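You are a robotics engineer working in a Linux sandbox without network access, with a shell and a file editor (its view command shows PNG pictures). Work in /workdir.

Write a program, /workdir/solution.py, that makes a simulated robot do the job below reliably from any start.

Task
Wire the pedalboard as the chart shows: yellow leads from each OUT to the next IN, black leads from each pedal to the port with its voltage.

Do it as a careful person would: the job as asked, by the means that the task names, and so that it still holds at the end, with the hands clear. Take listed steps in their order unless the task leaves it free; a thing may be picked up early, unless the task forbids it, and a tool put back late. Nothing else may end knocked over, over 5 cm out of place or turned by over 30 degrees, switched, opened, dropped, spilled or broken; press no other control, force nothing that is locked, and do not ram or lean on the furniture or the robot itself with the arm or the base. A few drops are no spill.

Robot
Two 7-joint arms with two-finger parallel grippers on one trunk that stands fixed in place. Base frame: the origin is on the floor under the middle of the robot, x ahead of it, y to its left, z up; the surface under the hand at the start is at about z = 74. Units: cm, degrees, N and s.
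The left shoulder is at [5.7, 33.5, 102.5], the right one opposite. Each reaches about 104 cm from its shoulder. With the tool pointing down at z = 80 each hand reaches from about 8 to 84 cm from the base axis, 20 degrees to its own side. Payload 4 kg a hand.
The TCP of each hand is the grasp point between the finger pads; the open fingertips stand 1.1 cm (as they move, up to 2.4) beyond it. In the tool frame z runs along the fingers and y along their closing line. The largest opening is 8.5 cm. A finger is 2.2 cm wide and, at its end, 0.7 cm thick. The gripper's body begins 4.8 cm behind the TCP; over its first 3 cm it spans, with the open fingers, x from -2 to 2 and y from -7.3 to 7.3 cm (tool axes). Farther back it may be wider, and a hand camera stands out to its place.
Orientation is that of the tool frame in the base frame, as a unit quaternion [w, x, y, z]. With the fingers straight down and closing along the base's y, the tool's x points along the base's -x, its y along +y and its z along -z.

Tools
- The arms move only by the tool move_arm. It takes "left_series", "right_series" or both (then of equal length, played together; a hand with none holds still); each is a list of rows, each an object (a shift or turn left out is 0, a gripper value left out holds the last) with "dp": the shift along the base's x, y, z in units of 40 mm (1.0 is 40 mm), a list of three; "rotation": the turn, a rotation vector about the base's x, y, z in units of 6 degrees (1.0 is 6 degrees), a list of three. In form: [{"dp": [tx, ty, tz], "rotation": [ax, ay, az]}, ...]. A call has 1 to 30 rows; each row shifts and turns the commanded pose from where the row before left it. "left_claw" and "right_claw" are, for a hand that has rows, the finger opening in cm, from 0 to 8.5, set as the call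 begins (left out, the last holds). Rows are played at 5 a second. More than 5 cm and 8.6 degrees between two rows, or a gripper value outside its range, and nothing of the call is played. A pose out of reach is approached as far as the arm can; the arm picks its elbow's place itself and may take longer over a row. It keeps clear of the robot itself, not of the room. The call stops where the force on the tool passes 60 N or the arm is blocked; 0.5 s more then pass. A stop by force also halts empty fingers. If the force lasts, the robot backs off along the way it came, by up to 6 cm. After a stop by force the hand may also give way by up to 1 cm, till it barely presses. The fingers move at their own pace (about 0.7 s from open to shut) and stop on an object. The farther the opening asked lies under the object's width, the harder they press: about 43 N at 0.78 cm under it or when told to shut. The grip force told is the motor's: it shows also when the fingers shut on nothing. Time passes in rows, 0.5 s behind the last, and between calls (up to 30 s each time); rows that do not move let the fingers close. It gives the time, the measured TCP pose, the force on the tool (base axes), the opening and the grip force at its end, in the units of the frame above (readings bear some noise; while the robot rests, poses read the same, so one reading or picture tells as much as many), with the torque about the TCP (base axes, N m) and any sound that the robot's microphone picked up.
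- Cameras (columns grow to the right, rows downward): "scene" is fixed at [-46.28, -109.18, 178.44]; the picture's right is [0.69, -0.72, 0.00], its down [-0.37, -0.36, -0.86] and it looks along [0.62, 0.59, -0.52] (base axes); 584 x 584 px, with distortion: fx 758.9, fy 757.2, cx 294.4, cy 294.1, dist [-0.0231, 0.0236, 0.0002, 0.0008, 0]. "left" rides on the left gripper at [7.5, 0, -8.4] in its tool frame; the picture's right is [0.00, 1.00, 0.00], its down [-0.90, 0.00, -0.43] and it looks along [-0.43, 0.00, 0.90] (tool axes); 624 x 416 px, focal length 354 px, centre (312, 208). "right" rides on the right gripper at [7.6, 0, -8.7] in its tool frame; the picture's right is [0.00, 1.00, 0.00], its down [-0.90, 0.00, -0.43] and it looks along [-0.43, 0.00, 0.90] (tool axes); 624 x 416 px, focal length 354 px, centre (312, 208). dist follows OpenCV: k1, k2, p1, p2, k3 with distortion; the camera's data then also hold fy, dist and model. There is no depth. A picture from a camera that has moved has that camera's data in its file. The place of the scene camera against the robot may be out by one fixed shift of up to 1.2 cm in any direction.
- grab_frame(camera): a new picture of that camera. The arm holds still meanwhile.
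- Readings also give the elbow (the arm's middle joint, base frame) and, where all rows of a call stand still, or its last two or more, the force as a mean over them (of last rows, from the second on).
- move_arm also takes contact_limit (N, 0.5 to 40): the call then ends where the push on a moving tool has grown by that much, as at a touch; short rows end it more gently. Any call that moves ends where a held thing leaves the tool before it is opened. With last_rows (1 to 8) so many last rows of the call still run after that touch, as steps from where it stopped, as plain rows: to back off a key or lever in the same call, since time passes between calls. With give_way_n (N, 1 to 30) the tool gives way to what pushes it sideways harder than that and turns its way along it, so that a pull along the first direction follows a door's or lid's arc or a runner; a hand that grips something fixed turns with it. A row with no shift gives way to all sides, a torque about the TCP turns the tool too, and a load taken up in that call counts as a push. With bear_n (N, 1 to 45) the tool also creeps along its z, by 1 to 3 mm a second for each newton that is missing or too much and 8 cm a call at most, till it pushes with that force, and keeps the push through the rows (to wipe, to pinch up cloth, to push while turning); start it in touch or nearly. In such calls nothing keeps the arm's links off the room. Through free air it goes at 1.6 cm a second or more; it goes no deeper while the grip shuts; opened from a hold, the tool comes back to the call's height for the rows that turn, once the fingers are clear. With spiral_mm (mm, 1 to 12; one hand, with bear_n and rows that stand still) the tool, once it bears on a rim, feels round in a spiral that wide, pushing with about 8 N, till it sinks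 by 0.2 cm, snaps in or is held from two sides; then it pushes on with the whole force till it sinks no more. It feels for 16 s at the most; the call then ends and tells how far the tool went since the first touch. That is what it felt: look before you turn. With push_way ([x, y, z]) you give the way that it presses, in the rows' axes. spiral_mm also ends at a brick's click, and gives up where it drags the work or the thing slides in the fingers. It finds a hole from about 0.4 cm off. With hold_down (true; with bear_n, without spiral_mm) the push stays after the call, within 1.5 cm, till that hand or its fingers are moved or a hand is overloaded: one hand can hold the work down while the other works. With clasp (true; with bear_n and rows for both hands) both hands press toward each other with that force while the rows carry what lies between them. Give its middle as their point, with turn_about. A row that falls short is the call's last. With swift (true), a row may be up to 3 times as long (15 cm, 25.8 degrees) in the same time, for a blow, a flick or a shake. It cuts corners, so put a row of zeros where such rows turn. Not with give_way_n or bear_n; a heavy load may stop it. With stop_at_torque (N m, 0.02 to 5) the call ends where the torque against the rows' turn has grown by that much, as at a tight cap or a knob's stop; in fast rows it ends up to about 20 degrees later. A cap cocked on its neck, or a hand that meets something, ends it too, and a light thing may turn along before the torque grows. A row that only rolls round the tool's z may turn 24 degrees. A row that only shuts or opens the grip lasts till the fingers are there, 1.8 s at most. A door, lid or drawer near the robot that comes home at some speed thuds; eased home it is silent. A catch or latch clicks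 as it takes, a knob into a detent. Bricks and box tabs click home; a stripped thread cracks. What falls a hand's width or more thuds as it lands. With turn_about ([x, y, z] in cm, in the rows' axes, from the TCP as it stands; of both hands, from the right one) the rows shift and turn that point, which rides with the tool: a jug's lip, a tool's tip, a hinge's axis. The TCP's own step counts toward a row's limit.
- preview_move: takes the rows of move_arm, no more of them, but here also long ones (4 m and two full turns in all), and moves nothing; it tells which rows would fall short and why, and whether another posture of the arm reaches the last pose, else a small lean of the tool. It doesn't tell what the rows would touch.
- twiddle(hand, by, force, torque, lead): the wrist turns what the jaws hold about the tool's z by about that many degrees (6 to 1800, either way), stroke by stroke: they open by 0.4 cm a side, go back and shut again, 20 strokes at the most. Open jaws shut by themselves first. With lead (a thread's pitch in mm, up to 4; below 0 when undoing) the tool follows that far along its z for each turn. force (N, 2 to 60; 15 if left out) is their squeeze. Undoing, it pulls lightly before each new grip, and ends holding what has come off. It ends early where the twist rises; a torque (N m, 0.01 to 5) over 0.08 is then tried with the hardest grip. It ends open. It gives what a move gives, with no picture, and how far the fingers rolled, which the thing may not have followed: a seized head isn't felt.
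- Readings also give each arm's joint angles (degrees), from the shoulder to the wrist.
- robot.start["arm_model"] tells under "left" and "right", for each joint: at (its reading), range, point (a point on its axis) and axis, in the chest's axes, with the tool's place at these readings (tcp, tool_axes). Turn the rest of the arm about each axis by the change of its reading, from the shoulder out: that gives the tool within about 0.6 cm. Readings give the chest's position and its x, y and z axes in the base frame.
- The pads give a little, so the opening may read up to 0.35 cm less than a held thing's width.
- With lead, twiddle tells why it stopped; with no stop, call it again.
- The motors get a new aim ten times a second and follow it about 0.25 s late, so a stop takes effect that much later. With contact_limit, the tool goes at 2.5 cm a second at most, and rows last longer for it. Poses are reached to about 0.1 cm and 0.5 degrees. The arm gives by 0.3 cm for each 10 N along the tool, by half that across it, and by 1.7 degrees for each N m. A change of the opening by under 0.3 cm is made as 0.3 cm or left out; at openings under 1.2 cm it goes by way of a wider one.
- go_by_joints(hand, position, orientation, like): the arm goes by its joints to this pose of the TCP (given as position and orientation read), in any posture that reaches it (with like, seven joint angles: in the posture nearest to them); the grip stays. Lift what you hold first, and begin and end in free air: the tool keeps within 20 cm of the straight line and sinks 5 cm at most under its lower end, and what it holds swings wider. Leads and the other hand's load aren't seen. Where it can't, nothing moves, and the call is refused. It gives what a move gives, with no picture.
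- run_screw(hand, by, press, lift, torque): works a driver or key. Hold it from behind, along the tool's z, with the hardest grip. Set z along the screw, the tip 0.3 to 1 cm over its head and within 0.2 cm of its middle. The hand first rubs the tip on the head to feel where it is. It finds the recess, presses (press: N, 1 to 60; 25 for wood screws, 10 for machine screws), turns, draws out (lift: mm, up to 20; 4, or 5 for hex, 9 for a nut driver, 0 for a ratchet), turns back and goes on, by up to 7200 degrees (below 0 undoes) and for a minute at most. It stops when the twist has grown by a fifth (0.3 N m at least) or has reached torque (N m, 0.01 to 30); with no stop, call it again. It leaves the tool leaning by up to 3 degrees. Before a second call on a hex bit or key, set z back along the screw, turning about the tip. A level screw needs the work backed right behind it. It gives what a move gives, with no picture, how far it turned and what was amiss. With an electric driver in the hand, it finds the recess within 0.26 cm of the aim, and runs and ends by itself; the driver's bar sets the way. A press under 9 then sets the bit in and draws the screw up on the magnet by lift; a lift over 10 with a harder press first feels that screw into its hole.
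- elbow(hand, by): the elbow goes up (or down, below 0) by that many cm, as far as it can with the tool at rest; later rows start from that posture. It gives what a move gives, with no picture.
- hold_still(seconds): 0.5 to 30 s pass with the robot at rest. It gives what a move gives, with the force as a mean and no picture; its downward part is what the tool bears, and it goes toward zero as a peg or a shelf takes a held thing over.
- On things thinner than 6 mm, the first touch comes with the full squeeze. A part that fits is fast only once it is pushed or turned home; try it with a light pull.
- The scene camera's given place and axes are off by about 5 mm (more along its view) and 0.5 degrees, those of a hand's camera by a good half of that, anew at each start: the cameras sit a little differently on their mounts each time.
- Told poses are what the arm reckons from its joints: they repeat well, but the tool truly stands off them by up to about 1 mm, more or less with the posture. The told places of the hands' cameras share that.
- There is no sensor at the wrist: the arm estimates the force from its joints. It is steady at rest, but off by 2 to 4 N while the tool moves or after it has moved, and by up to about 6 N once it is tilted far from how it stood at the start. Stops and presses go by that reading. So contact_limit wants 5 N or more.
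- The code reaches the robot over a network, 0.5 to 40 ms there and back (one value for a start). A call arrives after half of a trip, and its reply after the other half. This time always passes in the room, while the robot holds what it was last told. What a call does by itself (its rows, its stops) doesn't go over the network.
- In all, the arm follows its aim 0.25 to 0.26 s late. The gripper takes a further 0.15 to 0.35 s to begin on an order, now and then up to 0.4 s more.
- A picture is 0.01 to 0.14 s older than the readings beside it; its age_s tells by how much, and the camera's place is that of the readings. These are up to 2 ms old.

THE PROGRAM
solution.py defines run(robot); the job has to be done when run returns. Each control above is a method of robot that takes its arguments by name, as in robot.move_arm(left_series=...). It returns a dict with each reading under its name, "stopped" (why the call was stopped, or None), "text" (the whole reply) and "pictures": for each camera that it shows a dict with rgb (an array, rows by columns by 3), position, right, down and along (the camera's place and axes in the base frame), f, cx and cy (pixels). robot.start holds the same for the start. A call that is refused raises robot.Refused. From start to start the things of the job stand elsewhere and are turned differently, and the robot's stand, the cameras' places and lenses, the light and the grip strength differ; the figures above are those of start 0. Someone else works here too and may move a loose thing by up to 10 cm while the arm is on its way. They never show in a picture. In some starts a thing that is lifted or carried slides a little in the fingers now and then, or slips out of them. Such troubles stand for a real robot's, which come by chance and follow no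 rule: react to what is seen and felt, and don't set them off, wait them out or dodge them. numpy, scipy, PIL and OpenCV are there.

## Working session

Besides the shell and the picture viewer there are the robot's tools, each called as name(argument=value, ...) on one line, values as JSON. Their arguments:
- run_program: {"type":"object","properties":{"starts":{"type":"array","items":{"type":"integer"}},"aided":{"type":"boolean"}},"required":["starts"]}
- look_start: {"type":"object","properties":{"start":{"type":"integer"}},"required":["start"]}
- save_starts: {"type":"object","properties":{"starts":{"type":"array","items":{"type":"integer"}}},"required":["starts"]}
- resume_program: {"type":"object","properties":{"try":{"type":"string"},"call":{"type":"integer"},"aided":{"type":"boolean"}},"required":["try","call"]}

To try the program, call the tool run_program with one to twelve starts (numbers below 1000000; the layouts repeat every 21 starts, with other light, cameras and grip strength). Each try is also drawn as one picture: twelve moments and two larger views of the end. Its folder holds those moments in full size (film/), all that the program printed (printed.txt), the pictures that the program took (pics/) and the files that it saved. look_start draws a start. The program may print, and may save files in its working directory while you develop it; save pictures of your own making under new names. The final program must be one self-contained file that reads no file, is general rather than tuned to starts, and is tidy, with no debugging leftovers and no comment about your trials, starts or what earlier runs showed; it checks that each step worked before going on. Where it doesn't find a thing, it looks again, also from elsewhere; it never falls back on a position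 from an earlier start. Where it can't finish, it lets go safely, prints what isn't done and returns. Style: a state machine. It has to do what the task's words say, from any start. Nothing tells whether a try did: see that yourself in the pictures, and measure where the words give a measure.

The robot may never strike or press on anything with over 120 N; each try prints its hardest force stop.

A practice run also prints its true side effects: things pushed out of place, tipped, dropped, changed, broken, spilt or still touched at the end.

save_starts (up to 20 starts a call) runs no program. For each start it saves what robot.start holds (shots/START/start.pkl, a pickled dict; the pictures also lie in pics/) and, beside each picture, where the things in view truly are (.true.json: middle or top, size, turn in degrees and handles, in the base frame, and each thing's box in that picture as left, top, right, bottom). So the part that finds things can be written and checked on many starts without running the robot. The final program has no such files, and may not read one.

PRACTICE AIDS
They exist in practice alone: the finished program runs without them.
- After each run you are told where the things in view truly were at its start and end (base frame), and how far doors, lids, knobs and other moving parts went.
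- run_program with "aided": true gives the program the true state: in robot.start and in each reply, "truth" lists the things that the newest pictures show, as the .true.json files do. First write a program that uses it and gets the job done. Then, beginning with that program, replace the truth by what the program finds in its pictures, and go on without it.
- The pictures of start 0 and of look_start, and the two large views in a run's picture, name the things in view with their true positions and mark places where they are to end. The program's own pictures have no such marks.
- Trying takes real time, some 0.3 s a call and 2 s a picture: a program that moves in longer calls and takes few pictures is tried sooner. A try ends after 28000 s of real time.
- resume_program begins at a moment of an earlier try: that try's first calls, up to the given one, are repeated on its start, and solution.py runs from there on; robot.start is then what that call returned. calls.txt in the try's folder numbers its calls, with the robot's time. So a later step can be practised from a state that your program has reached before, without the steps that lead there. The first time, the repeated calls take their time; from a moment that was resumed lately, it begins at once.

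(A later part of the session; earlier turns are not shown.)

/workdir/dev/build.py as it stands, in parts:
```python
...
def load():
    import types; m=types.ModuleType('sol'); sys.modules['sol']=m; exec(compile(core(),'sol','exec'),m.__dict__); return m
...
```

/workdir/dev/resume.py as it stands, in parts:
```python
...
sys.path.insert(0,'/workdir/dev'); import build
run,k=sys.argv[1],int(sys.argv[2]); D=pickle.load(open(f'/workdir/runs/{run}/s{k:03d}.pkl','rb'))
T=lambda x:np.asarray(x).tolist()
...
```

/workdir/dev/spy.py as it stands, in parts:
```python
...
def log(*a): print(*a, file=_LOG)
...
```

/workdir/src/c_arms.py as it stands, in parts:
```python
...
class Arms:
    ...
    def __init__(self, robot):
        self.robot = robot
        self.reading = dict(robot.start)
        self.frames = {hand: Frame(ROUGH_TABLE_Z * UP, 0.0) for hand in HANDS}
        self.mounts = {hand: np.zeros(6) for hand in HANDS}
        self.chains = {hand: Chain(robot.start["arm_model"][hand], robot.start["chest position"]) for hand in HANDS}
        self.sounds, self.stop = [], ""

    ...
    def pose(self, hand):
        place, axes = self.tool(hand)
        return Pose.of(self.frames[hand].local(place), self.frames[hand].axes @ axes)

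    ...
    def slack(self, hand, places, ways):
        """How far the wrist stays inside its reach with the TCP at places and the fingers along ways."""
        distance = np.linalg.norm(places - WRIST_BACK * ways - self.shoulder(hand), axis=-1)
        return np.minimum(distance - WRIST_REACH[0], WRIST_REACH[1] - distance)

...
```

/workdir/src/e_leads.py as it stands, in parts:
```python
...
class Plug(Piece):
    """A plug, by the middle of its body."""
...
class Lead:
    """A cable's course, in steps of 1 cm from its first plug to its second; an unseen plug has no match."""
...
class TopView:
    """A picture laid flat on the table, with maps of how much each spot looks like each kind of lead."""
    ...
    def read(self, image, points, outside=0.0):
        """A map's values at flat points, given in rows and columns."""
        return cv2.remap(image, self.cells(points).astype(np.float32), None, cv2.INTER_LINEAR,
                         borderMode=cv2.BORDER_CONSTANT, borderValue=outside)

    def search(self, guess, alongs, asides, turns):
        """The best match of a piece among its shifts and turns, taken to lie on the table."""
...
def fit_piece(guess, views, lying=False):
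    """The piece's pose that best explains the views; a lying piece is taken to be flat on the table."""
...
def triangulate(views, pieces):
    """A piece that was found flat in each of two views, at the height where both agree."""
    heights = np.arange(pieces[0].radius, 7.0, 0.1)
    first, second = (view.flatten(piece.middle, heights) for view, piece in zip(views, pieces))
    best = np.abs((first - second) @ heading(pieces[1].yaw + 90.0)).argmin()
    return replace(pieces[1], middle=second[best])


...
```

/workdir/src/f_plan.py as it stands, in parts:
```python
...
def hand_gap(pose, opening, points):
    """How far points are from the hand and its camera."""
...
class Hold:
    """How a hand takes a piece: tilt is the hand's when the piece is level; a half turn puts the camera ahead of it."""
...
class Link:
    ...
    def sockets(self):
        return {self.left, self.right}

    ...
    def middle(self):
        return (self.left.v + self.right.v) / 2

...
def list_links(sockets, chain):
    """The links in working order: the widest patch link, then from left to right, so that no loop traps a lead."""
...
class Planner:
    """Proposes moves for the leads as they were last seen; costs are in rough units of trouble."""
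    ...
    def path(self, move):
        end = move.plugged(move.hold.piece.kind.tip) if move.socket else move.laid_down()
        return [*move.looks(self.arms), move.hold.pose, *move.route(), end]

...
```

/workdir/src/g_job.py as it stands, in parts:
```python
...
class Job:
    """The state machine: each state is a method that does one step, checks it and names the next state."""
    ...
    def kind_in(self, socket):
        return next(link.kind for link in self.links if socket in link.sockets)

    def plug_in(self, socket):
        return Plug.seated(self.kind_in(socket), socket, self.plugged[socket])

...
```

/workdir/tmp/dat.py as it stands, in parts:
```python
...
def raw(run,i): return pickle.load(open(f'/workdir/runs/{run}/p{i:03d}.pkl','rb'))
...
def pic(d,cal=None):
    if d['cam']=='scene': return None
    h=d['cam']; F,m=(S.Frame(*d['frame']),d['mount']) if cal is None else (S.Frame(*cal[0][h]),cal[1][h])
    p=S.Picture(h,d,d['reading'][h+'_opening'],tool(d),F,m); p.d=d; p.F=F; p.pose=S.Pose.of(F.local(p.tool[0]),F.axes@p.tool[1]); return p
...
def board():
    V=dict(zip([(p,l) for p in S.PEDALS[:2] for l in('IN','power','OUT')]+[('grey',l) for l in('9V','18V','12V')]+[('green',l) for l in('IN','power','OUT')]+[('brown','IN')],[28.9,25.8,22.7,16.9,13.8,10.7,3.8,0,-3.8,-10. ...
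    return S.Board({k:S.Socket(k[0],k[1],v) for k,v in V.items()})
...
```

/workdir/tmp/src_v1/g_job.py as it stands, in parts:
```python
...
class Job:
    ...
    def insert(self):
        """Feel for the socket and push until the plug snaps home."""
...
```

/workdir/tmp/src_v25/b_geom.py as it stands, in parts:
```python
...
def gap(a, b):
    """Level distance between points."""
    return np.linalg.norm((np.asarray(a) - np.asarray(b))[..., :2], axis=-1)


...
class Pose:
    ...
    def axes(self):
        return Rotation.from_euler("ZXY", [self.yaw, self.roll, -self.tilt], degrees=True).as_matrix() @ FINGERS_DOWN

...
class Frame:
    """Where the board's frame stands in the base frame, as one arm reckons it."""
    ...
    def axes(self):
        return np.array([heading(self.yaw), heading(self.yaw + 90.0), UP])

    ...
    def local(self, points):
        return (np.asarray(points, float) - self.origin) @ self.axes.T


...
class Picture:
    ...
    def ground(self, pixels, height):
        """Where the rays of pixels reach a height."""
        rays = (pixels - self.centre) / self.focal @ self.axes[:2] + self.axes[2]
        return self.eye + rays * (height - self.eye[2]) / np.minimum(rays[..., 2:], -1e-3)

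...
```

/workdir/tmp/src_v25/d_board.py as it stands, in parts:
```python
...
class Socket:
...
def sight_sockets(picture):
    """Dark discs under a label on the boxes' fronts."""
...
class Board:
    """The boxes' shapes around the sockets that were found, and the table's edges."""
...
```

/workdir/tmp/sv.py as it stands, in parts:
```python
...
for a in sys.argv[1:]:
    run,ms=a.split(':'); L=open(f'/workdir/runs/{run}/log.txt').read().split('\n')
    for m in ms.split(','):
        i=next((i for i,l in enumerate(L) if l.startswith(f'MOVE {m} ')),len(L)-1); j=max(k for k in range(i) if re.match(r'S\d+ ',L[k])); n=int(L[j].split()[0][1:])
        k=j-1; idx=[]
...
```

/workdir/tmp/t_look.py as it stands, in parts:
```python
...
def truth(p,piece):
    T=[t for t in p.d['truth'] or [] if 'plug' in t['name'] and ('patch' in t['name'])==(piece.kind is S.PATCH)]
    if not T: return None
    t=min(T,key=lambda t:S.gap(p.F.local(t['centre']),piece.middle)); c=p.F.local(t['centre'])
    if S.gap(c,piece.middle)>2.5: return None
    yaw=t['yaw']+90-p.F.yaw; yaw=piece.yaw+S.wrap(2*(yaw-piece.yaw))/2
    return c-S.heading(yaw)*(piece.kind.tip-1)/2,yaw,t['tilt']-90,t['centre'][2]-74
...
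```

View /workdir/tmp/v.png

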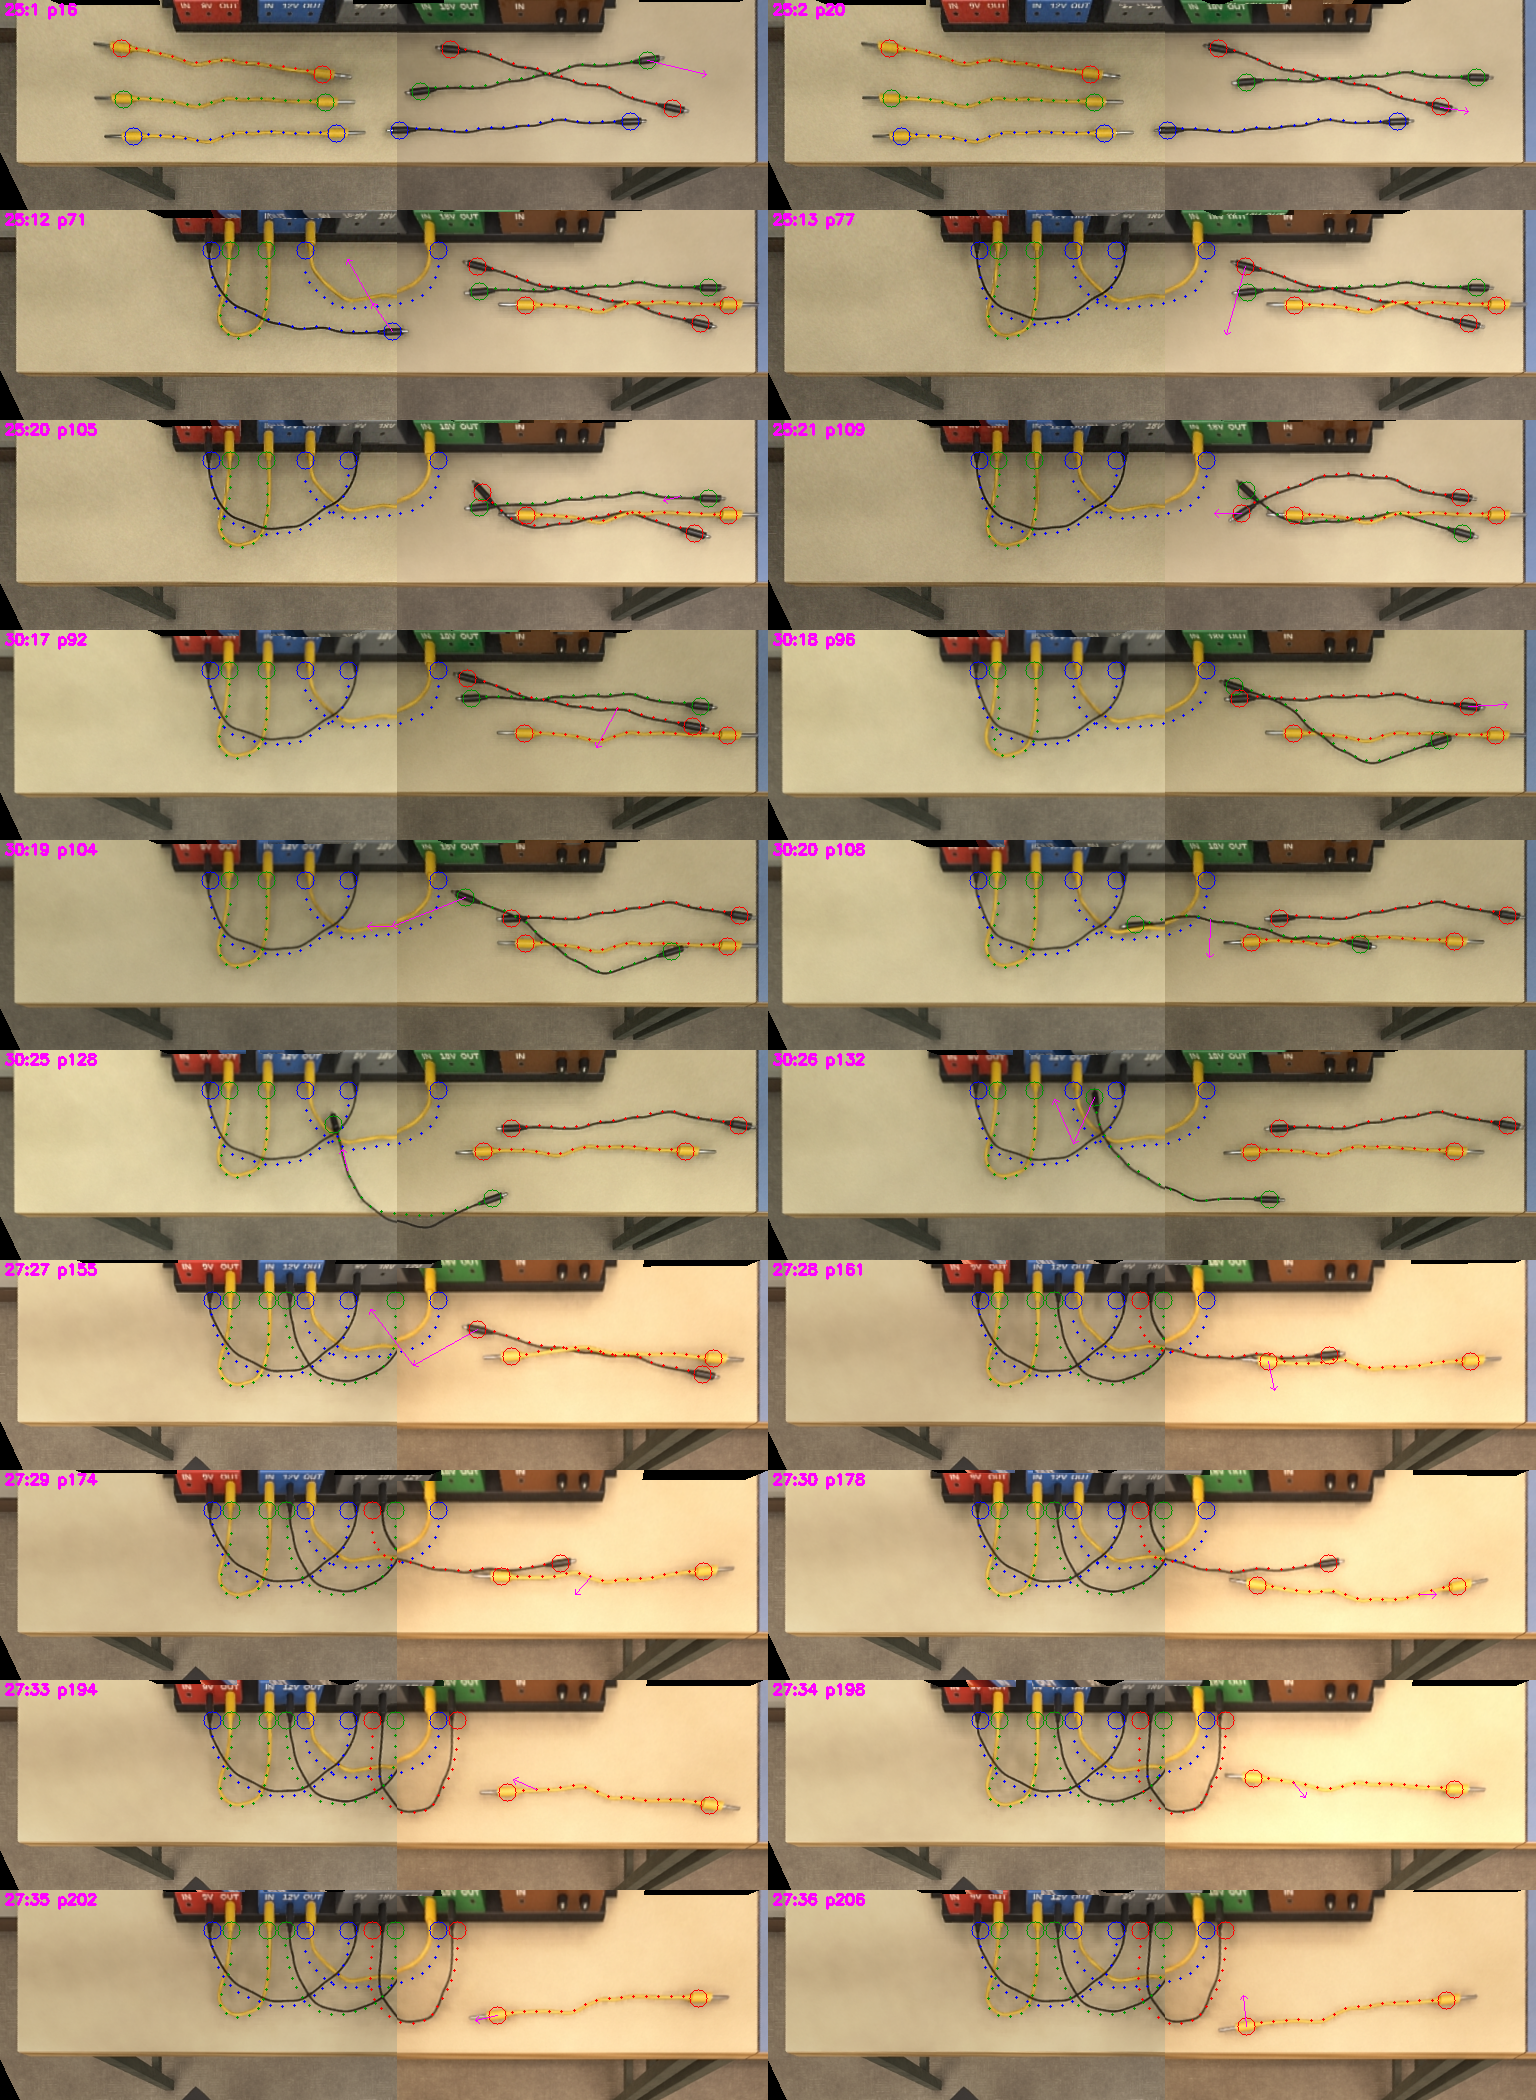

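```bash
cd /workdir; for f in runs/018_start*/log.txt; do python3 - "$f" <<'E'
import sys,re
T=open(sys.argv[1]).read().split('MOVE ')[1:]
for t in T:
    if re.search(r'LOOK -> LET_GO',t):
        h=t.split('\n')[0]; body=t[:t.index('LOOK -> LET_GO')]
        print(sys.argv[1][14:16],h.split(' ->')[0].replace('turn-0','').replace('turn0',''),'| pics',re.findall(r'pic (\d+)',body),'STOP' in body)
E
done; sed -n 1,263p src/d_board.py | grep -n "class Board" -A75
```

```text
21 36 left black Plug(-8.93 23.93 0.55 y32 p0 m0.79) tilt20  roll0 | pics ['254', '255'] False
23 12 right black Plug(-7.64 -16.60 0.55 y95 p0 m0.95) tilt28  roll0 | pics ['74', '75'] False
25 13 right black Plug(-4.06 -18.02 0.55 y75 p0 m0.92) tilt0  roll-10 | pics ['79', '80'] False
25 14 right black Plug(-4.05 -18.00 0.55 y76 p0 m0.92) tilt0  roll-10 | pics ['83', '84'] False
25 16 right black Plug(-4.01 -17.91 0.55 y76 p0 m0.92) tilt0  roll-10 | pics ['91', '92'] False
25 17 right black Piece(-5.12 -22.48 0.17 y69 p0 m1.00) tilt-34 turn-180 roll0 | pics ['95', '96'] False
25 18 right black Plug(-3.98 -18.00 0.55 y76 p0 m0.92) tilt0  roll-10 | pics ['99', '100'] False
27 2 left yellow Plug(-11.48 9.97 0.70 y-91 p0 m0.98) tilt-44 turn180 roll0 | pics ['19', '20'] False
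30 16 right black Piece(-7.56 -34.43 0.17 y84 p0 m1.00) tilt0  roll0 | pics ['90', '91'] False
30 21 left black Piece(-11.91 -7.90 0.17 y64 p0 m1.00) tilt12  roll0 | pics ['114', '115'] False
33 16 left black Piece(-7.22 13.19 0.17 y54 p0 m1.00) tilt0  roll0 | pics ['113', '114'] False
33 22 left black Piece(-7.70 11.99 0.17 y113 p0 m1.00) tilt0 turn-180 roll0 | pics ['145', '146'] False
33 24 right black Piece(-7.04 0.00 0.18 y92 p0 m1.00) tilt0  roll0 | pics ['153', '154'] False
33 29 left black Piece(-9.55 14.60 0.17 y78 p0 m1.00) tilt12  roll0 | pics ['177', '178'] False
33 30 left black Piece(-10.20 10.64 0.17 y87 p0 m1.00) tilt-24  roll0 | pics ['181', '182'] False
33 37 right black Plug(-13.67 19.00 0.55 y106 p0 m0.75) tilt20  roll0 | pics ['219', '220'] False
37 22 left black Piece(-10.36 14.53 0.17 y47 p0 m1.00) tilt12  roll0 | pics ['122', '123'] False
37 23 left black Plug(-2.47 16.29 0.55 y-1 p0 m0.96) tilt12  roll0 | pics ['126', '127'] False
37 24 left black Plug(-2.45 16.22 0.55 y-1 p0 m0.96) tilt20  roll0 | pics ['130'] False
37 25 left black Plug(-2.47 16.29 0.55 y0 p0 m0.96) tilt6  roll0 | pics ['133', '134'] False
37 26 left black Piece(-10.75 14.18 0.17 y48 p0 m1.00) tilt0  roll0 | pics ['137', '138'] False
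37 28 right black Piece(-10.34 14.57 0.18 y46 p0 m1.00) tilt12  roll0 | pics ['152', '153'] False
41 18 left black Plug(-13.46 23.79 0.55 y46 p0 m0.75) tilt12  roll0 | pics ['108', '109'] False
41 19 left black Plug(-13.49 23.86 0.55 y46 p0 m0.75) tilt20  roll0 | pics ['112', '113'] False
41 20 left black Plug(-13.55 23.87 0.55 y50 p0 m0.74) tilt6  roll0 | pics ['116', '117'] False
41 21 left black Plug(-13.46 23.87 0.55 y49 p0 m0.73) tilt12  roll0 | pics ['120', '121'] False
207:class Board:
208-    """The boxes' shapes around the sockets that were found, and the table's edges."""
209-
210-    def __init__(self, sockets):
211-        self.sockets = sockets
212-        middles = {box: np.mean([socket.v for socket in sockets.values() if socket.box == box]) for box in FRONT_COLOURS}
213-        self.middle = middles[SUPPLY]
214-        amp = middles[AMP]
215-        boxes = [((0, middles[pedal] - 4.6, BOARD_H), (11, middles[pedal] + 4.6, 6.5)) for pedal in PEDALS]
216-        boxes += [((5, middles[pedal] - 4.0, 6.5), (11, middles[pedal] + 4.0, 8.6)) for pedal in PEDALS]
217-        boxes += [((0, self.middle - 6.5, BOARD_H), (11, self.middle + 6.5, 6.5)),
218-                  ((0, amp - 11.6, BOARD_H), (11, amp + 3.0, 14.6)), ((-1.7, amp - 10.3, 3.5), (0, amp - 4.9, 5.7))]
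219-        right, left = min(low[1] for low, _ in boxes) - 1.4, max(high[1] for _, high in boxes) + 1.4
220-        boxes += [((-0.4, right, 0.4), (13, left, BOARD_H)), ((3.5, right - 2.6, 0), (9, left + 2.6, 0.8))]
221-        self.boxes = np.array(boxes, float)
222-        self.skin = np.vstack([box_skin(low, high) for low, high in self.boxes])
223-        self.front = self.right = self.left = None
224-        self.edges_known = False
225-
226-    def clearance(self, points):
227-        """How far points are from the nearest box."""
228-        points = np.asarray(points)[..., None, :]
229-        outside = np.maximum(np.maximum(self.boxes[:, 0] - points, points - self.boxes[:, 1]), 0.0)
230-        return np.linalg.norm(outside, axis=-1).min(-1)
231-
232-    def margin(self, points):
233-        """How far points are inside the table's edges."""
234-        u, v = points[..., 0], points[..., 1]
235-        return np.minimum(u - self.front, np.minimum(v - self.right, self.left - v))
236-
237-    def find_edges(self, pictures):
238-        """Measure how far the table goes on; False if the pictures show too little of it."""
239-        self.front = -10.0 - table_reach(pictures, (-10.0, self.middle - 45.0), -INWARD, 90.0 * LEFTWARD)
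240-        self.left, self.right = (
241-            self.middle + side * (30.0 + table_reach(pictures, (-2.0, self.middle + side * 30.0), side * LEFTWARD,
242-                                                     (self.front + 3.0) * INWARD)) for side in (1.0, -1.0))
243-        self.edges_known = self.front < -14.0 and self.left - self.right > 90.0
244-        return self.edges_known
245-
246-
247-def box_skin(low, high):
248-    """Points about 1 cm apart on a box's front, top and sides."""
249-    points = np.stack(np.meshgrid(*(np.linspace(a, b, int(b - a) + 2) for a, b in zip(low, high))), -1).reshape(-1, 3)
250-    return points[(points[:, :2] == low[:2]).any(1) | (points[:, 1:] == high[1:]).any(1)]
251-
252-
253-def table_reach(pictures, corner, outward, across):
254-    """How far outward from a line on the table its colour ends, or the view of it."""
255-    points = grid(np.append(corner, 0.0), 0.2 * outward, across / 100, 250, 100)
256-    steps, shown = np.zeros((2, 247, 100), bool)
257-    for picture in pictures:
258-        colour, inside = np.log(picture.sample(picture.rgb, points) + 5.0), picture.shows(points)
259-        inside = inside[3:] & inside[:-3]
260-        steps |= inside & (np.abs(colour[3:] - colour[:-3]).max(-1) > 0.15)
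261-        shown |= inside
262-    ends = (steps.sum(1) > 0.8 * shown.sum(1)) | (shown.mean(1) < 0.3)
263-    return 0.2 * (np.argmax(np.append(ends, True)) + 2)
```

```bash
cd /workdir; cat tmp/dat.py tmp/t_look.py tmp/psim.py
```

```text
import sys; sys.path.insert(0,'/workdir/dev'); import build; S=build.load()
import pickle,glob,numpy as np,cv2
np.set_printoptions(suppress=True,linewidth=200,precision=2)
def raw(run,i): return pickle.load(open(f'/workdir/runs/{run}/p{i:03d}.pkl','rb'))
from scipy.spatial.transform import Rotation
def tool(d):
    h=d['cam']; w,x,y,z=d['reading'][h+'_orientation']; return np.array(d['reading'][h+'_position']),Rotation.from_quat([x,y,z,w]).as_matrix()
def pic(d,cal=None):
    if d['cam']=='scene': return None
    h=d['cam']; F,m=(S.Frame(*d['frame']),d['mount']) if cal is None else (S.Frame(*cal[0][h]),cal[1][h])
    p=S.Picture(h,d,d['reading'][h+'_opening'],tool(d),F,m); p.d=d; p.F=F; p.pose=S.Pose.of(F.local(p.tool[0]),F.axes@p.tool[1]); return p
def cal(run): return pickle.load(open(f'/workdir/runs/{run}/cal2.pkl','rb'))
def pics(run,tag=None):
    D=[pickle.load(open(f,'rb')) for f in sorted(glob.glob(f'/workdir/runs/{run}/p[0-9]*.pkl'))]
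    return [pic(d) for d in D if d['cam']!='scene' and (tag is None or d['tag']==tag)]
R8=['008_start%d'%s for s in (1,4,6,9,11,14,15,17)]
def calpics(run,tag):
    F,M=pickle.load(open(f'/workdir/runs/{run}/cal.pkl','rb')); P=pics(run,tag)
    for p in P: p.frame=S.Frame(*F[p.hand]); p.locate(p.frame,M[p.hand])
    return P
def board():
    V=dict(zip([(p,l) for p in S.PEDALS[:2] for l in('IN','power','OUT')]+[('grey',l) for l in('9V','18V','12V')]+[('green',l) for l in('IN','power','OUT')]+[('brown','IN')],[28.9,25.8,22.7,16.9,13.8,10.7,3.8,0,-3.8,-10.7,-13.8,-16.9,-24.2]))
    return S.Board({k:S.Socket(k[0],k[1],v) for k,v in V.items()})
def draw(view,leads,extra=()):
    im=(view.picture.sample(view.picture.rgb,view.points)*np.where(view.valid,1,.6)[...,None]).astype(np.uint8).copy()
    C=lambda p:tuple(int(x) for x in view.cells(view.flatten(np.asarray(p,float))).round())
    for p in extra: cv2.circle(im,C(p.middle),4,(255,255,255),1)
    for i,l in enumerate(leads):
        col=[(255,0,0),(0,160,0),(0,0,255)][i%3]
        for a,b in zip(l.course,l.course[1:]): cv2.line(im,C(a),C(b),col,1)
        for p in l.plugs: cv2.line(im,C(p.rear),C(p.tip),col,1); cv2.circle(im,C(p.tip),3,col,-1)
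    return np.ascontiguousarray(im[::-1,::-1])
def truth_plugs(p):
    out=[]
    for t in p.d['truth'] or []:
        if 'plug' in t['name']: out.append((S.PATCH if 'patch' in t['name'] else S.POWER,np.array(t['centre']),t['yaw']+90,t['tilt']))
    return out
import sys,re; sys.path.insert(0,'/workdir/tmp')
from dat import *
from dataclasses import replace
def boardof(run):
    C=cal(run); B=S.Board({k:S.Socket(k[0],l,v) for k,(l,v) in C[2].items()}); B.front,B.left,B.right=-21,B.middle+57,B.middle-62; return C,B
def looks(run):
    L=open(f'runs/{run}/log.txt').read().split('\n')
    for i,l in enumerate(L):
        g=re.match(r'MOVE (\d+) (\w+) (\w+) (Plug|Piece)\((\S+) (\S+) (\S+) y(\S+) p',l)
        if g:
            j=next(k for k in range(i,len(L)) if L[k].startswith('LOOK ->')); P=[int(x) for x in re.findall(r'pic (\d+) \w+ LOOK','\n'.join(L[i:j]))]
            kind=S.PATCH if g[3]=='yellow' else S.POWER
            yield int(g[1]),getattr(S,g[4])(kind,np.array([float(g[5]),float(g[6]),float(g[7])]),float(g[8])),P,L[j+1].strip(),'SETBACK' in L[j]
def truth(p,piece):
    T=[t for t in p.d['truth'] or [] if 'plug' in t['name'] and ('patch' in t['name'])==(piece.kind is S.PATCH)]
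    if not T: return None
    t=min(T,key=lambda t:S.gap(p.F.local(t['centre']),piece.middle)); c=p.F.local(t['centre'])
    if S.gap(c,piece.middle)>2.5: return None
    yaw=t['yaw']+90-p.F.yaw; yaw=piece.yaw+S.wrap(2*(yaw-piece.yaw))/2
    return c-S.heading(yaw)*(piece.kind.tip-1)/2,yaw,t['tilt']-90,t['centre'][2]-74
if __name__=='__main__':
  for run in sys.argv[1:]:
    C,B=boardof(run)
    for n,piece,P,seen,sb in looks(run):
        if len(P)<2 or not isinstance(piece,S.Plug): continue
        views=[];si=[]
        for i in P:
            views.append(S.TopView(pic(raw(run,i),C),B,piece.middle,(9.,9.),cell=0.06)); piece=views[-1].search(piece,np.arange(-2.4,2.5,.3),np.arange(-3,3.1,.2),range(-24,25,8)); si.append(piece)
        f=S.fit_piece(S.triangulate(views,si),views); g=S.fit_piece(f,views,lying=True); g1=S.fit_piece(f,views[1:],lying=True); t=truth(views[1].picture,f)
        e=lambda q:'(%.2f %.2f y%.0f)'%((q.middle-t[0])@S.heading(t[1]),(q.middle-t[0])@S.heading(t[1]+90),q.yaw-t[1]) if t else ''
        print(run[9:],n,views[0].picture.hand[0],piece.kind.name[0],'free h%.2f p%.0f m%.2f'%(f.middle[2]-f.radius,f.pitch,f.match),'flat m%.2f m%.2f'%(g.match,g1.match),e(g1),'TRUE h%.2f p%d'%(t[3]-f.radius,t[2]) if t else '','SB'*sb)
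"""Offline kinematic test of the planner: psim.py [-v] layouts..."""
import sys; sys.path.insert(0,'/workdir/tmp')
from dat import *
import json,types,time
from dataclasses import replace
from scipy.optimize import brentq
def sockets():
    d=dict(board().sockets)
    for p,v in zip(S.PEDALS,('9V','12V','18V')): d[p,'power']=S.Socket(p,v,d[p,'power'].v)
    return d
def resample(P):
    s=np.r_[0,np.cumsum(np.linalg.norm(np.diff(P,axis=0),axis=1))]; t=np.linspace(0,s[-1],int(round(s[-1]))+1)
    return np.stack([np.interp(t,s,P[:,i]) for i in range(3)],1)
def curve(kind,a,b):
    t=np.linspace(0,1,60)[:,None]
    def B(k): return (1-t)**3*a.rear+3*(1-t)**2*t*(a.rear-k*a.axis)+3*(1-t)*t*t*(b.rear-k*b.axis)+t**3*b.rear
    L=lambda k:np.linalg.norm(np.diff(B(k),axis=0),axis=1).sum()-kind.cable_length
    k=8.0 if not(a.socket or b.socket) else (brentq(L,0.5,60) if L(0.5)<0 else 3.0)
    P=resample(B(k)); n=len(P); rise=np.zeros(n)
    for p,away in ((a,np.arange(n)),(b,np.arange(n)[::-1])): rise=np.maximum(rise,bool(p.socket)*np.cos(np.minimum(away,16)*np.pi/32)**2)
    P[:,2]=kind.cable_radius+rise*(4.1-kind.cable_radius); return P
def lead(kind,a,b): return S.Lead(kind,[a,b],curve(kind,a,b))
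def lying(kind,p,yaw): return S.Plug(kind,S.lifted(np.array(p,float),kind.radius),float(yaw))
OFF={0:-2.5,1:-7.5,2:-2.5,3:-7.5,4:-7.5,5:-12.5,7:-7.5,8:-12.5,9:2.5,10:-2.5,11:2.5,12:-7.5,13:-7.5,14:-2.5,15:-17.5,16:-7.5,17:-7.5,18:-7.5,19:-17.5,20:-7.5}
def setup(n):
    st=pickle.load(open(f'/workdir/shots/{n}/start.pkl','rb')); T=json.load(open(glob.glob(f'/workdir/shots/{n}/pics/*scene*.true.json')[0]))
    T=T if isinstance(T,list) else T.get('things',T)
    F=S.Frame(np.array([70.8,OFF[n],74.0]),0.0) if n!=6 else S.Frame(S.Frame(np.array([63.5,36.6,74.0]),44.9).base([0,11.43,0]),44.9)
    job=S.Job(types.SimpleNamespace(start=st)); job.arms.frames={h:F for h in S.HANDS}
    job.sockets=sockets(); B=job.board=S.Board(job.sockets); B.front,B.left,B.right=-21,57.3,-62.4; job.links=S.list_links(job.sockets,['red','blue','green','brown'])
    P=[t for t in T if 'plug' in t['name']]; leads=[]
    C=np.array([t for t in T if 'lead' in t['name']][-1]['corners']); e=C[0],C[np.argmax(S.gap(C,C[0]))]; d=S.unit(e[0]-e[1])
    P+=[dict(name='power plug',centre=e[i]+s*2.5*d,yaw=S.bearing(d)-90) for i,s in ((0,1),(1,-1))]
    for a,b in zip(P[::2],P[1::2]):
        kind=S.PATCH if 'patch' in a['name'] else S.POWER; ca,cb=F.local(a['centre']),F.local(b['centre']); pl=[]
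        for t,c,o in ((a,ca,cb),(b,cb,ca)):
            yaw=t['yaw']+90-F.yaw
            if S.heading(yaw)@(c-o)<0: yaw-=180
            pl.append(lying(kind,c-S.heading(yaw)*(kind.tip-1)/2,S.wrap(yaw)))
        leads.append(lead(kind,*pl))
    return job,leads
def apply(job,leads,m):
    p=m.hold.piece; L=min((l for l in leads if l.kind is p.kind),key=lambda l:S.gap(l.beads[:,:3],p.middle).min()); k=L.kind; length=k.cable_length+5.1
    places=[pl for pl,_ in m.stations]; held=min(L.plugs,key=lambda q:S.gap(q.middle,p.middle)+99*bool(q.socket)); far=L.far_plug(held); behind=S.gap(held.middle,p.middle)
    if m.socket:
        new=S.Plug.seated(k,m.socket); job.plugged[m.socket]=0.0
        if not far.socket:
            tail=S.trail(far.middle,p.middle,*places[:3]); head=np.array([-11.0,m.socket.v,0]); d=S.unit(S.lifted(tail-head,0)); far=lying(k,head+d*(length-9.5),S.bearing(d))
    elif behind>9 and not far.socket or (isinstance(p,S.Plug) and abs(S.wrap(m.stations[-1][1]-p.yaw))<1e-6):
        d=S.lifted(places[-1]-p.middle,0); new=lying(k,held.middle+d,held.yaw); far=far if far.socket else lying(k,far.middle+d*[0.6,1,0],far.yaw)
    else:
        yaw=m.stations[-1][1]
        if S.heading(p.yaw)@held.axis<0: yaw+=180
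        new=lying(k,places[-1]+behind*S.heading(yaw),S.wrap(yaw))
        if not far.socket:
            tail=S.trail(far.middle,p.middle,*places); d=S.unit(S.lifted(tail-places[-1],0)); far=lying(k,places[-1]+d*(length-behind),S.bearing(d))
    leads[leads.index(L)]=lead(k,new,far)
def mv(m): p=m.hold.piece; return '%s %s%s(%.0f,%.0f)%s%s%s>%s' % (m.hold.hand[0], p.kind.name[0].upper(), '' if isinstance(p,S.Plug) else 'c',p.middle[0],p.middle[1],'t%.0f'%m.hold.tilt if m.hold.tilt else '', 'T'*bool(m.hold.turn), 'R'*bool(m.hold.roll), m.socket and '%s%s'%(m.socket.box[:3],m.socket.label) or '(%.0f,%.0f)'%tuple(m.stations[-1][0][:2]))
def render(job,leads):
    im=np.full((130,500,3),225,np.uint8); C=lambda p:(int((58-p[1])*4.1),int((9-p[0])*4.1))
    for lo,hi in job.board.boxes: cv2.rectangle(im,C(lo),C(hi),(150,150,150),-1)
    cv2.line(im,C((-21,58)),C((-21,-63)),(0,0,0))
    for l in leads:
        col=(0,170,230) if l.kind is S.PATCH else (0,0,0)
        for a,b in zip(l.course,l.course[1:]): cv2.line(im,C(a),C(b),col,1)
        for p in l.plugs: cv2.line(im,C(p.at(-1.5)),C(p.at(1.5)),col,4); cv2.line(im,C(p.rear),C(p.tip),col,1)
    return im
def play(n,limit=32):
    job,leads=setup(n); out=[]; ims=[render(job,leads)]
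    while job.open_links and len(out)<limit:
        job.planner=S.Planner(job.arms,job.board,leads,job.made,job.setbacks); job.tried.append(job.open_links[0])
        m=next(job.proposals(),None)
        if m is None: out.append('STUCK'); break
        out.append(mv(m)); job.made.append(m); apply(job,leads,m); job.moved=getattr(job,'moved',None); ims.append(render(job,leads)); cv2.putText(ims[-1],out[-1],(4,14),0,.45,(200,0,0))
    return out,ims,job
if __name__=='__main__':
    v='-v' in sys.argv; ns=[int(a) for a in sys.argv[1:] if a[0]!='-'] or range(21)
    for n in ns:
        out,ims,job=play(n); print(n,len(out),'open',len(job.open_links),'cable',sum('c(' in o for o in out),' | '.join(out) if v else '',flush=True)
    while len(ims)%3: ims.append(ims[0]*0)
    cv2.imwrite('/workdir/tmp/v.png',np.vstack([np.hstack(ims[i:i+3]) for i in range(0,len(ims),3)]))
```

```bash
cd /workdir; cat > tmp/t_look2.py <<'E'
"""why LOOK failed: replays the LOOK pictures of each failed LOOK"""
import sys,re,types; sys.path.insert(0,'/workdir/tmp')
from dat import *
from t_look import truth
from dataclasses import replace
def jobof(run,k):
    D=pickle.load(open(f'/workdir/runs/{run}/s{k:03d}.pkl','rb'))
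    st={'arm_model':D['arm_model'],'chest position':D['chest']}
    job=S.Job(types.SimpleNamespace(start=st)); a=job.arms
    a.frames={h:S.Frame(np.array(o),y) for h,(o,y) in D['frames'].items()}; a.mounts=D['mounts']
    job.sockets={k:S.Socket(k[0],l,v) for k,(l,v) in D['sockets'].items()}; B=job.board=S.Board(job.sockets); B.front,B.left,B.right=D['edges']; B.edges_known=True
    job.links=S.list_links(job.sockets,['red','blue','green','brown'])
    so=lambda k:k and next(s for s in job.sockets.values() if (s.box,s.label)==tuple(k))
    job.plugged={so(k):x for k,x in D['plugged'].items()}
    K={k.name:k for k in S.KINDS}
    leads=[S.Lead(K[l['plugs'][0]['kind']],[S.Plug(K[p['kind']],p['middle'],p['yaw'],p['pitch'],p['match'],so(p['socket'])) for p in l['plugs']],l['course']) for l in D['leads']]
    job.tried=[None if i is None else job.links[i] for i in D['tried']]
    job.planner=S.Planner(a,B,leads,job.made,job.setbacks); job.D=D
    return job
def survey_before(run,m):
    L=open(f'/workdir/runs/{run}/log.txt').read().split('\n')
    i=next((i for i,l in enumerate(L) if l.startswith(f'MOVE {m} ')),len(L)-1); j=max(k for k in range(i) if re.match(r'S\d+ ',L[k])); return int(L[j].split()[0][1:])
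if __name__=='__main__':
  for run in sys.argv[1:]:
    T=open(f'runs/{run}/log.txt').read().split('MOVE ')[1:]
    for t in T:
        if 'LOOK -> LET_GO' not in t: continue
        g=re.match(r'(\d+) (\w+) (\w+) (Plug|Piece)\((\S+) (\S+) (\S+) y(\S+) p.*?tilt(\S+) turn(\S+) roll(\S+)',t)
        if not g: continue
        P=[int(x) for x in re.findall(r'pic (\d+)',t[:t.index('LOOK -> LET_GO')])]; job=jobof(run,survey_before(run,int(g[1])))
        kind=S.PATCH if g[3]=='yellow' else S.POWER; piece=getattr(S,g[4])(kind,np.array([float(g[5]),float(g[6]),float(g[7])]),float(g[8])); p0=piece
        views=[];si=[]
        for i in P:
            views.append(S.TopView(pic(raw(run,i)),job.board,piece.middle,(9.,9.),cell=0.06)); piece=views[-1].search(piece,np.arange(-2.4,2.5,.3) if g[4]=='Plug' else [0.0],np.arange(-3,3.1,.2),range(-24,25,8)); si.append(piece)
        s='%s/%s %s %s search %s'%(run[14-5:],g[1],g[4],p0.middle.round(1),[round(float(x.match),2) for x in si])
        if len(P)==2:
            f=S.fit_piece(S.triangulate(views,si),views); s+=' free %s y%.0f p%.0f m%.2f'%(f.middle.round(2),f.yaw,f.pitch,f.match)
            if f.middle[2]<f.radius+0.45 and f.pitch>-8: f=S.fit_piece(f,views[1:],lying=True); s+=' flat m%.2f'%f.match
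            h=S.Hold(g[2],f,float(g[9]),float(g[10]),float(g[11])); s+=' gap %.2f reach %.1f'%(S.hand_gap(h.pose,h.opening,job.board.skin).min(),job.arms.slack(g[2],h.pose.place,h.pose.axes[:,2]))
            tr=truth(views[1].picture,f) if g[4]=='Plug' else None
            if tr: s+=' TRUE %s h%.2f p%d'%(tr[0].round(2)[:2],tr[3],tr[2])
        print(s,P)
E
python3 tmp/t_look2.py 018_start21 018_start23 018_start25 018_start27 018_start30 018_start33 018_start37 018_start41
```

```text
21/36 Plug [-8.9 23.9  0.6] search [0.72, 0.71] free [-9.26 23.89  1.48] y21 p-22 m0.68 gap 5.68 reach 13.6 TRUE [-9.01 24.17] h1.40 p-29 [254, 255]
23/12 Plug [ -7.6 -16.6   0.6] search [0.83, 0.84] free [ -7.54 -16.77   0.5 ] y99 p9 m0.92 flat m0.89 gap 0.36 reach 12.1 [74, 75]
25/13 Plug [ -4.1 -18.    0.6] search [0.87, 0.86] free [ -3.84 -18.06   0.54] y75 p-0 m0.92 flat m0.92 gap 0.27 reach 14.9 TRUE [ -3.88 -18.05] h0.60 p0 [79, 80]
25/14 Plug [ -4.  -18.    0.6] search [0.87, 0.86] free [ -3.78 -18.04   0.36] y76 p1 m0.92 flat m0.92 gap 0.24 reach 14.9 TRUE [ -3.88 -18.05] h0.60 p0 [83, 84]
25/16 Plug [ -4.  -17.9   0.6] search [0.86, 0.86] free [ -3.82 -18.03   0.42] y76 p1 m0.91 flat m0.92 gap 0.27 reach 14.9 TRUE [ -3.88 -18.05] h0.60 p0 [91, 92]
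25/17 Piece [ -5.1 -22.5   0.2] search [0.83, 0.85] free [ -5.11 -22.57   0.39] y73 p4 m0.92 flat m0.92 gap 0.18 reach 15.6 [95, 96]
25/18 Plug [ -4.  -18.    0.6] search [0.82, 0.87] free [ -3.82 -18.04   0.42] y76 p1 m0.91 flat m0.93 gap 0.27 reach 14.9 TRUE [ -3.88 -18.05] h0.60 p0 [99, 100]
27/2 Plug [-11.5  10.    0.7] search [0.9, 0.89] free [-11.41   9.77   0.52] y-90 p-1 m0.94 flat m0.94 gap 4.83 reach 6.3 TRUE [-11.21   9.79] h0.70 p0 [19, 20]
30/16 Piece [ -7.6 -34.4   0.2] search [0.82, 0.82] free [ -7.66 -34.41   0.02] y80 p0 m0.95 flat m0.95 gap 1.10 reach 14.3 [90, 91]
30/21 Piece [-11.9  -7.9   0.2] search [0.91, 0.88] free [-13.04  -9.15   2.32] y69 p12 m0.94 gap 9.80 reach -0.3 [114, 115]
33/16 Piece [-7.2 13.2  0.2] search [0.7, 0.66] free [-7.21 12.95  0.63] y52 p-30 m0.57 gap 0.00 reach 2.6 [113, 114]
33/22 Piece [-7.7 12.   0.2] search [0.65, 0.57] free [-9.04 12.46  1.96] y123 p19 m0.60 gap 2.61 reach -0.6 [145, 146]
33/24 Piece [-7.   0.   0.2] search [0.84, 0.85] free [-9.49 -1.44  3.95] y87 p11 m0.90 gap 7.49 reach 12.6 [153, 154]
33/29 Piece [-9.6 14.6  0.2] search [0.89, 0.9] free [-12.25  12.24   3.96] y85 p2 m0.91 gap 10.14 reach 7.9 [177, 178]
33/30 Piece [-10.2  10.6   0.2] search [0.82, 0.68] free [-12.61  10.43   5.24] y100 p43 m0.62 gap 9.04 reach 3.6 [181, 182]
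33/37 Plug [-13.7  19.    0.6] search [0.72, 0.65] free [-12.97  15.94   2.16] y104 p-22 m0.53 gap 8.87 reach 3.5 [219, 220]
37/22 Piece [-10.4  14.5   0.2] search [0.82, 0.62] free [-12.1   14.11   2.45] y42 p-15 m0.56 gap 7.99 reach 11.2 [122, 123]
37/23 Plug [-2.5 16.3  0.6] search [0.66, 0.85] free [-3.21 16.51  2.8 ] y1 p27 m0.57 gap 2.14 reach 22.3 TRUE [-2.38 16.31] h0.60 p0 [126, 127]
37/24 Plug [-2.4 16.2  0.6] search [0.65] [130]
37/25 Plug [-2.5 16.3  0.6] search [0.72, 0.85] free [-2.84 16.39  1.91] y-0 p20 m0.64 gap 1.64 reach 17.9 TRUE [-2.38 16.31] h0.60 p0 [133, 134]
37/26 Piece [-10.8  14.2   0.2] search [0.81, 0.65] free [-12.11  14.15   2.57] y40 p-21 m0.58 gap 5.58 reach 6.5 [137, 138]
37/28 Piece [-10.3  14.6   0.2] search [0.82, 0.66] free [-12.22  14.03   2.45] y42 p-16 m0.59 gap 8.03 reach 3.7 [152, 153]
41/18 Plug [-13.5  23.8   0.6] search [0.79, 0.56] free [-13.31  24.03  -0.19] y47 p-11 m0.54 gap 8.60 reach 17.8 [108, 109]
41/19 Plug [-13.5  23.9   0.6] search [0.81, 0.58] free [-13.5   23.96   0.15] y48 p-10 m0.52 gap 10.13 reach 19.9 [112, 113]
41/20 Plug [-13.6  23.9   0.6] search [0.77, 0.59] free [-13.38  23.92  -0.28] y61 p35 m0.58 flat m0.53 gap 8.97 reach 18.1 [116, 117]
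41/21 Plug [-13.5  23.9   0.6] search [0.8, 0.56] free [-13.68  24.04   0.41] y42 p-17 m0.51 gap 8.32 reach 16.3 [120, 121]
```

```bash
cd /workdir; cat > tmp/t_insp.py <<'E'
"""replays INSPECT pictures: match, short, socket seen, truth"""
import sys,re; sys.path.insert(0,'/workdir/tmp')
from t_look2 import *
only='-a' not in sys.argv
for run in [a for a in sys.argv[1:] if a[0]!='-']:
    job=jobof(run,0); L=open(f'runs/{run}/log.txt').read()
    for i in map(int,re.findall(r'pic (\d+) \w+ INSPECT',L)):
        p=pic(raw(run,i))
        c=p.ground(p.centre+[0,354*np.tan(np.radians(10))],4.1)
        best=None
        for so in job.sockets.values():
            d=min(abs(so.v+a-c[1]) for a in (0,))
            if best is None or d<best[0]: best=(d,so)
        last=locals().get('last'); 
        so=best[1]
        if re.search(r'pic \d+ \w+ INSPECT ?\n[^\n]*\n *#\d+ pic %d '%i,L): so=last
        last=so
        try: kind=job.kind_in(so)
        except StopIteration: continue
        m,s=S.plug_in(S.TopView(p,job.board,so.mouth-4*S.INWARD,(7.,9.),cell=0.06),kind,so)
        seen=[round(float(x.v-so.v),2) for x in S.sight_sockets(p) if abs(x.v-so.v)<1]
        T=[p.F.local(t['centre']) for t in p.d['truth'] or [] if 'plug' in t['name']]; T=[t.round(2) for t in T if S.gap(t,so.mouth)<3.5 and abs(t[1]-so.v)<1.5]
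        if not only or m<0.9 or s>0.25: print(run[9:],i,so,kind.name,'m%.2f s%.2f'%(m,s),'hole',seen,T)
E
python3 tmp/t_insp.py $(cd runs; ls -d 018_*) 2>&1 | tail -70
```

```text
21 101 blue IN yellow m0.99 s0.90 hole [] [array([-1.61, 15.94,  4.32])]
21 142 red 9V black m0.48 s0.80 hole [0.0] []
21 162 grey 9V black m0.28 s0.80 hole [0.1] []
21 182 blue 12V black m0.44 s-0.30 hole [0.05] []
21 201 blue 12V black m0.41 s-0.30 hole [0.02] []
22 81 blue 12V black m0.87 s-0.10 hole [] [array([-1.61, 12.89,  4.04])]
22 95 grey 12V black m0.95 s0.70 hole [] [array([-2.22, -4.71,  3.94])]
22 142 green 18V black m0.87 s0.00 hole [] []
23 81 blue 12V black m0.92 s0.70 hole [-0.04] []
23 87 blue 12V black m0.51 s0.80 hole [0.02] []
23 122 grey 18V black m0.86 s0.80 hole [0.02] [array([-2.54,  0.53,  0.65])]
25 49 blue IN yellow m0.97 s0.60 hole [] [array([-1.22, 16.06,  4.23])]
25 70 red 9V black m0.90 s0.10 hole [] [array([-1.6 , 24.96,  4.13])]
25 118 blue 12V black m0.89 s0.00 hole [] []
25 156 red 9V black m0.90 s0.10 hole [] [array([-1.6 , 24.96,  4.13])]
25 159 blue 12V black m0.87 s0.00 hole [] []
25 162 grey 18V black m0.90 s0.00 hole [] [array([-1.65, -0.84,  4.23])]
25 165 green 18V black m0.82 s-0.20 hole [-0.06] [array([ -2.38, -15.7 ,   0.7 ])]
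25 166 green 18V black m0.79 s0.80 hole [-0.01] [array([ -2.38, -15.7 ,   0.7 ])]
25 167 green 18V black m0.20 s-0.30 hole [-0.04] [array([ -2.38, -15.7 ,   0.7 ])]
25 191 blue 12V black m0.88 s0.00 hole [] []
25 197 green 18V black m0.85 s0.00 hole [] [array([ -1.48, -14.91,   4.1 ])]
27 74 red 9V black m0.93 s0.70 hole [] [array([-2.09, 32.57,  3.96])]
27 81 red 9V black m0.93 s0.80 hole [] [array([-2.09, 32.57,  3.96])]
27 88 red 9V black m0.41 s-0.30 hole [0.07] []
27 117 blue 12V black m0.38 s-0.30 hole [-0.01] []
27 144 grey 12V black m0.96 s0.70 hole [] []
27 187 green 18V black m0.16 s-0.30 hole [0.0] []
30 141 blue 12V black m0.90 s-0.10 hole [] [array([-1.7 , 15.13,  4.33])]
30 157 grey 18V black m0.90 s-0.10 hole [] []
30 167 green 18V black m0.20 s-0.30 hole [0.03] []
30 197 green 18V black m0.86 s0.00 hole [] []
31 103 grey 9V black m0.28 s-0.30 hole [0.14] []
31 122 blue 12V black m0.78 s0.80 hole [] []
31 123 blue 12V black m0.73 s-0.30 hole [] []
31 124 blue 12V black m0.75 s0.80 hole [] []
33 80 blue 12V black m0.78 s0.80 hole [-0.01] []
33 81 blue 12V black m0.34 s-0.30 hole [0.08] []
33 90 blue 12V black m0.38 s-0.30 hole [-0.1] []
33 96 blue 12V black m0.20 s-0.30 hole [-0.05] []
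33 123 blue 12V black m0.33 s-0.30 hole [-0.01] []
36 61 red 9V black m0.88 s-0.20 hole [] [array([-1.38, 25.73,  4.07])]
36 119 green 18V black m0.88 s-0.10 hole [] [array([ -1.52, -13.87,   4.07])]
37 77 red 9V black m0.90 s0.00 hole [] [array([-1.5 , 26.72,  4.07])]
37 93 blue 12V black m0.49 s-0.20 hole [0.08] []
37 163 grey 12V black m0.21 s0.80 hole [0.05] []
37 175 red 9V black m0.90 s-0.10 hole [] [array([-1.5 , 26.72,  4.07])]
37 191 blue 12V black m0.33 s-0.30 hole [0.07] []
37 201 blue 12V black m0.89 s-0.10 hole [] [array([-1.42, 14.72,  4.07])]
40 65 red 9V black m0.40 s0.00 hole [-0.08] [array([-3.19, 26.68,  0.66])]
40 75 grey 9V black m0.52 s0.80 hole [-0.05] [array([-3.44,  2.88,  1.06])]
40 99 red 9V black m0.90 s-0.20 hole [] [array([-1.49, 25.17,  4.26])]
40 105 grey 12V black m0.03 s-0.30 hole [-0.01] []
40 132 red 9V black m0.89 s-0.20 hole [] [array([-1.49, 25.17,  4.26])]
40 141 green 18V black m0.81 s0.80 hole [] [array([ -2.07, -14.43,   2.76])]
40 142 green 18V black m0.79 s-0.30 hole [] [array([ -2.07, -14.43,   2.76])]
40 143 green 18V black m0.74 s0.80 hole [] [array([ -2.07, -14.43,   2.76])]
41 80 blue 12V black m0.39 s0.80 hole [-0.08] []
41 131 blue 12V black m0.90 s0.00 hole [] []
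41 141 grey 18V black m0.92 s0.60 hole [] [array([-2.16, -1.22,  3.97])]
41 188 blue 12V black m0.90 s0.00 hole [] []
41 194 green 18V black m0.87 s0.00 hole [] [array([ -1.56, -14.92,   4.07])]
```

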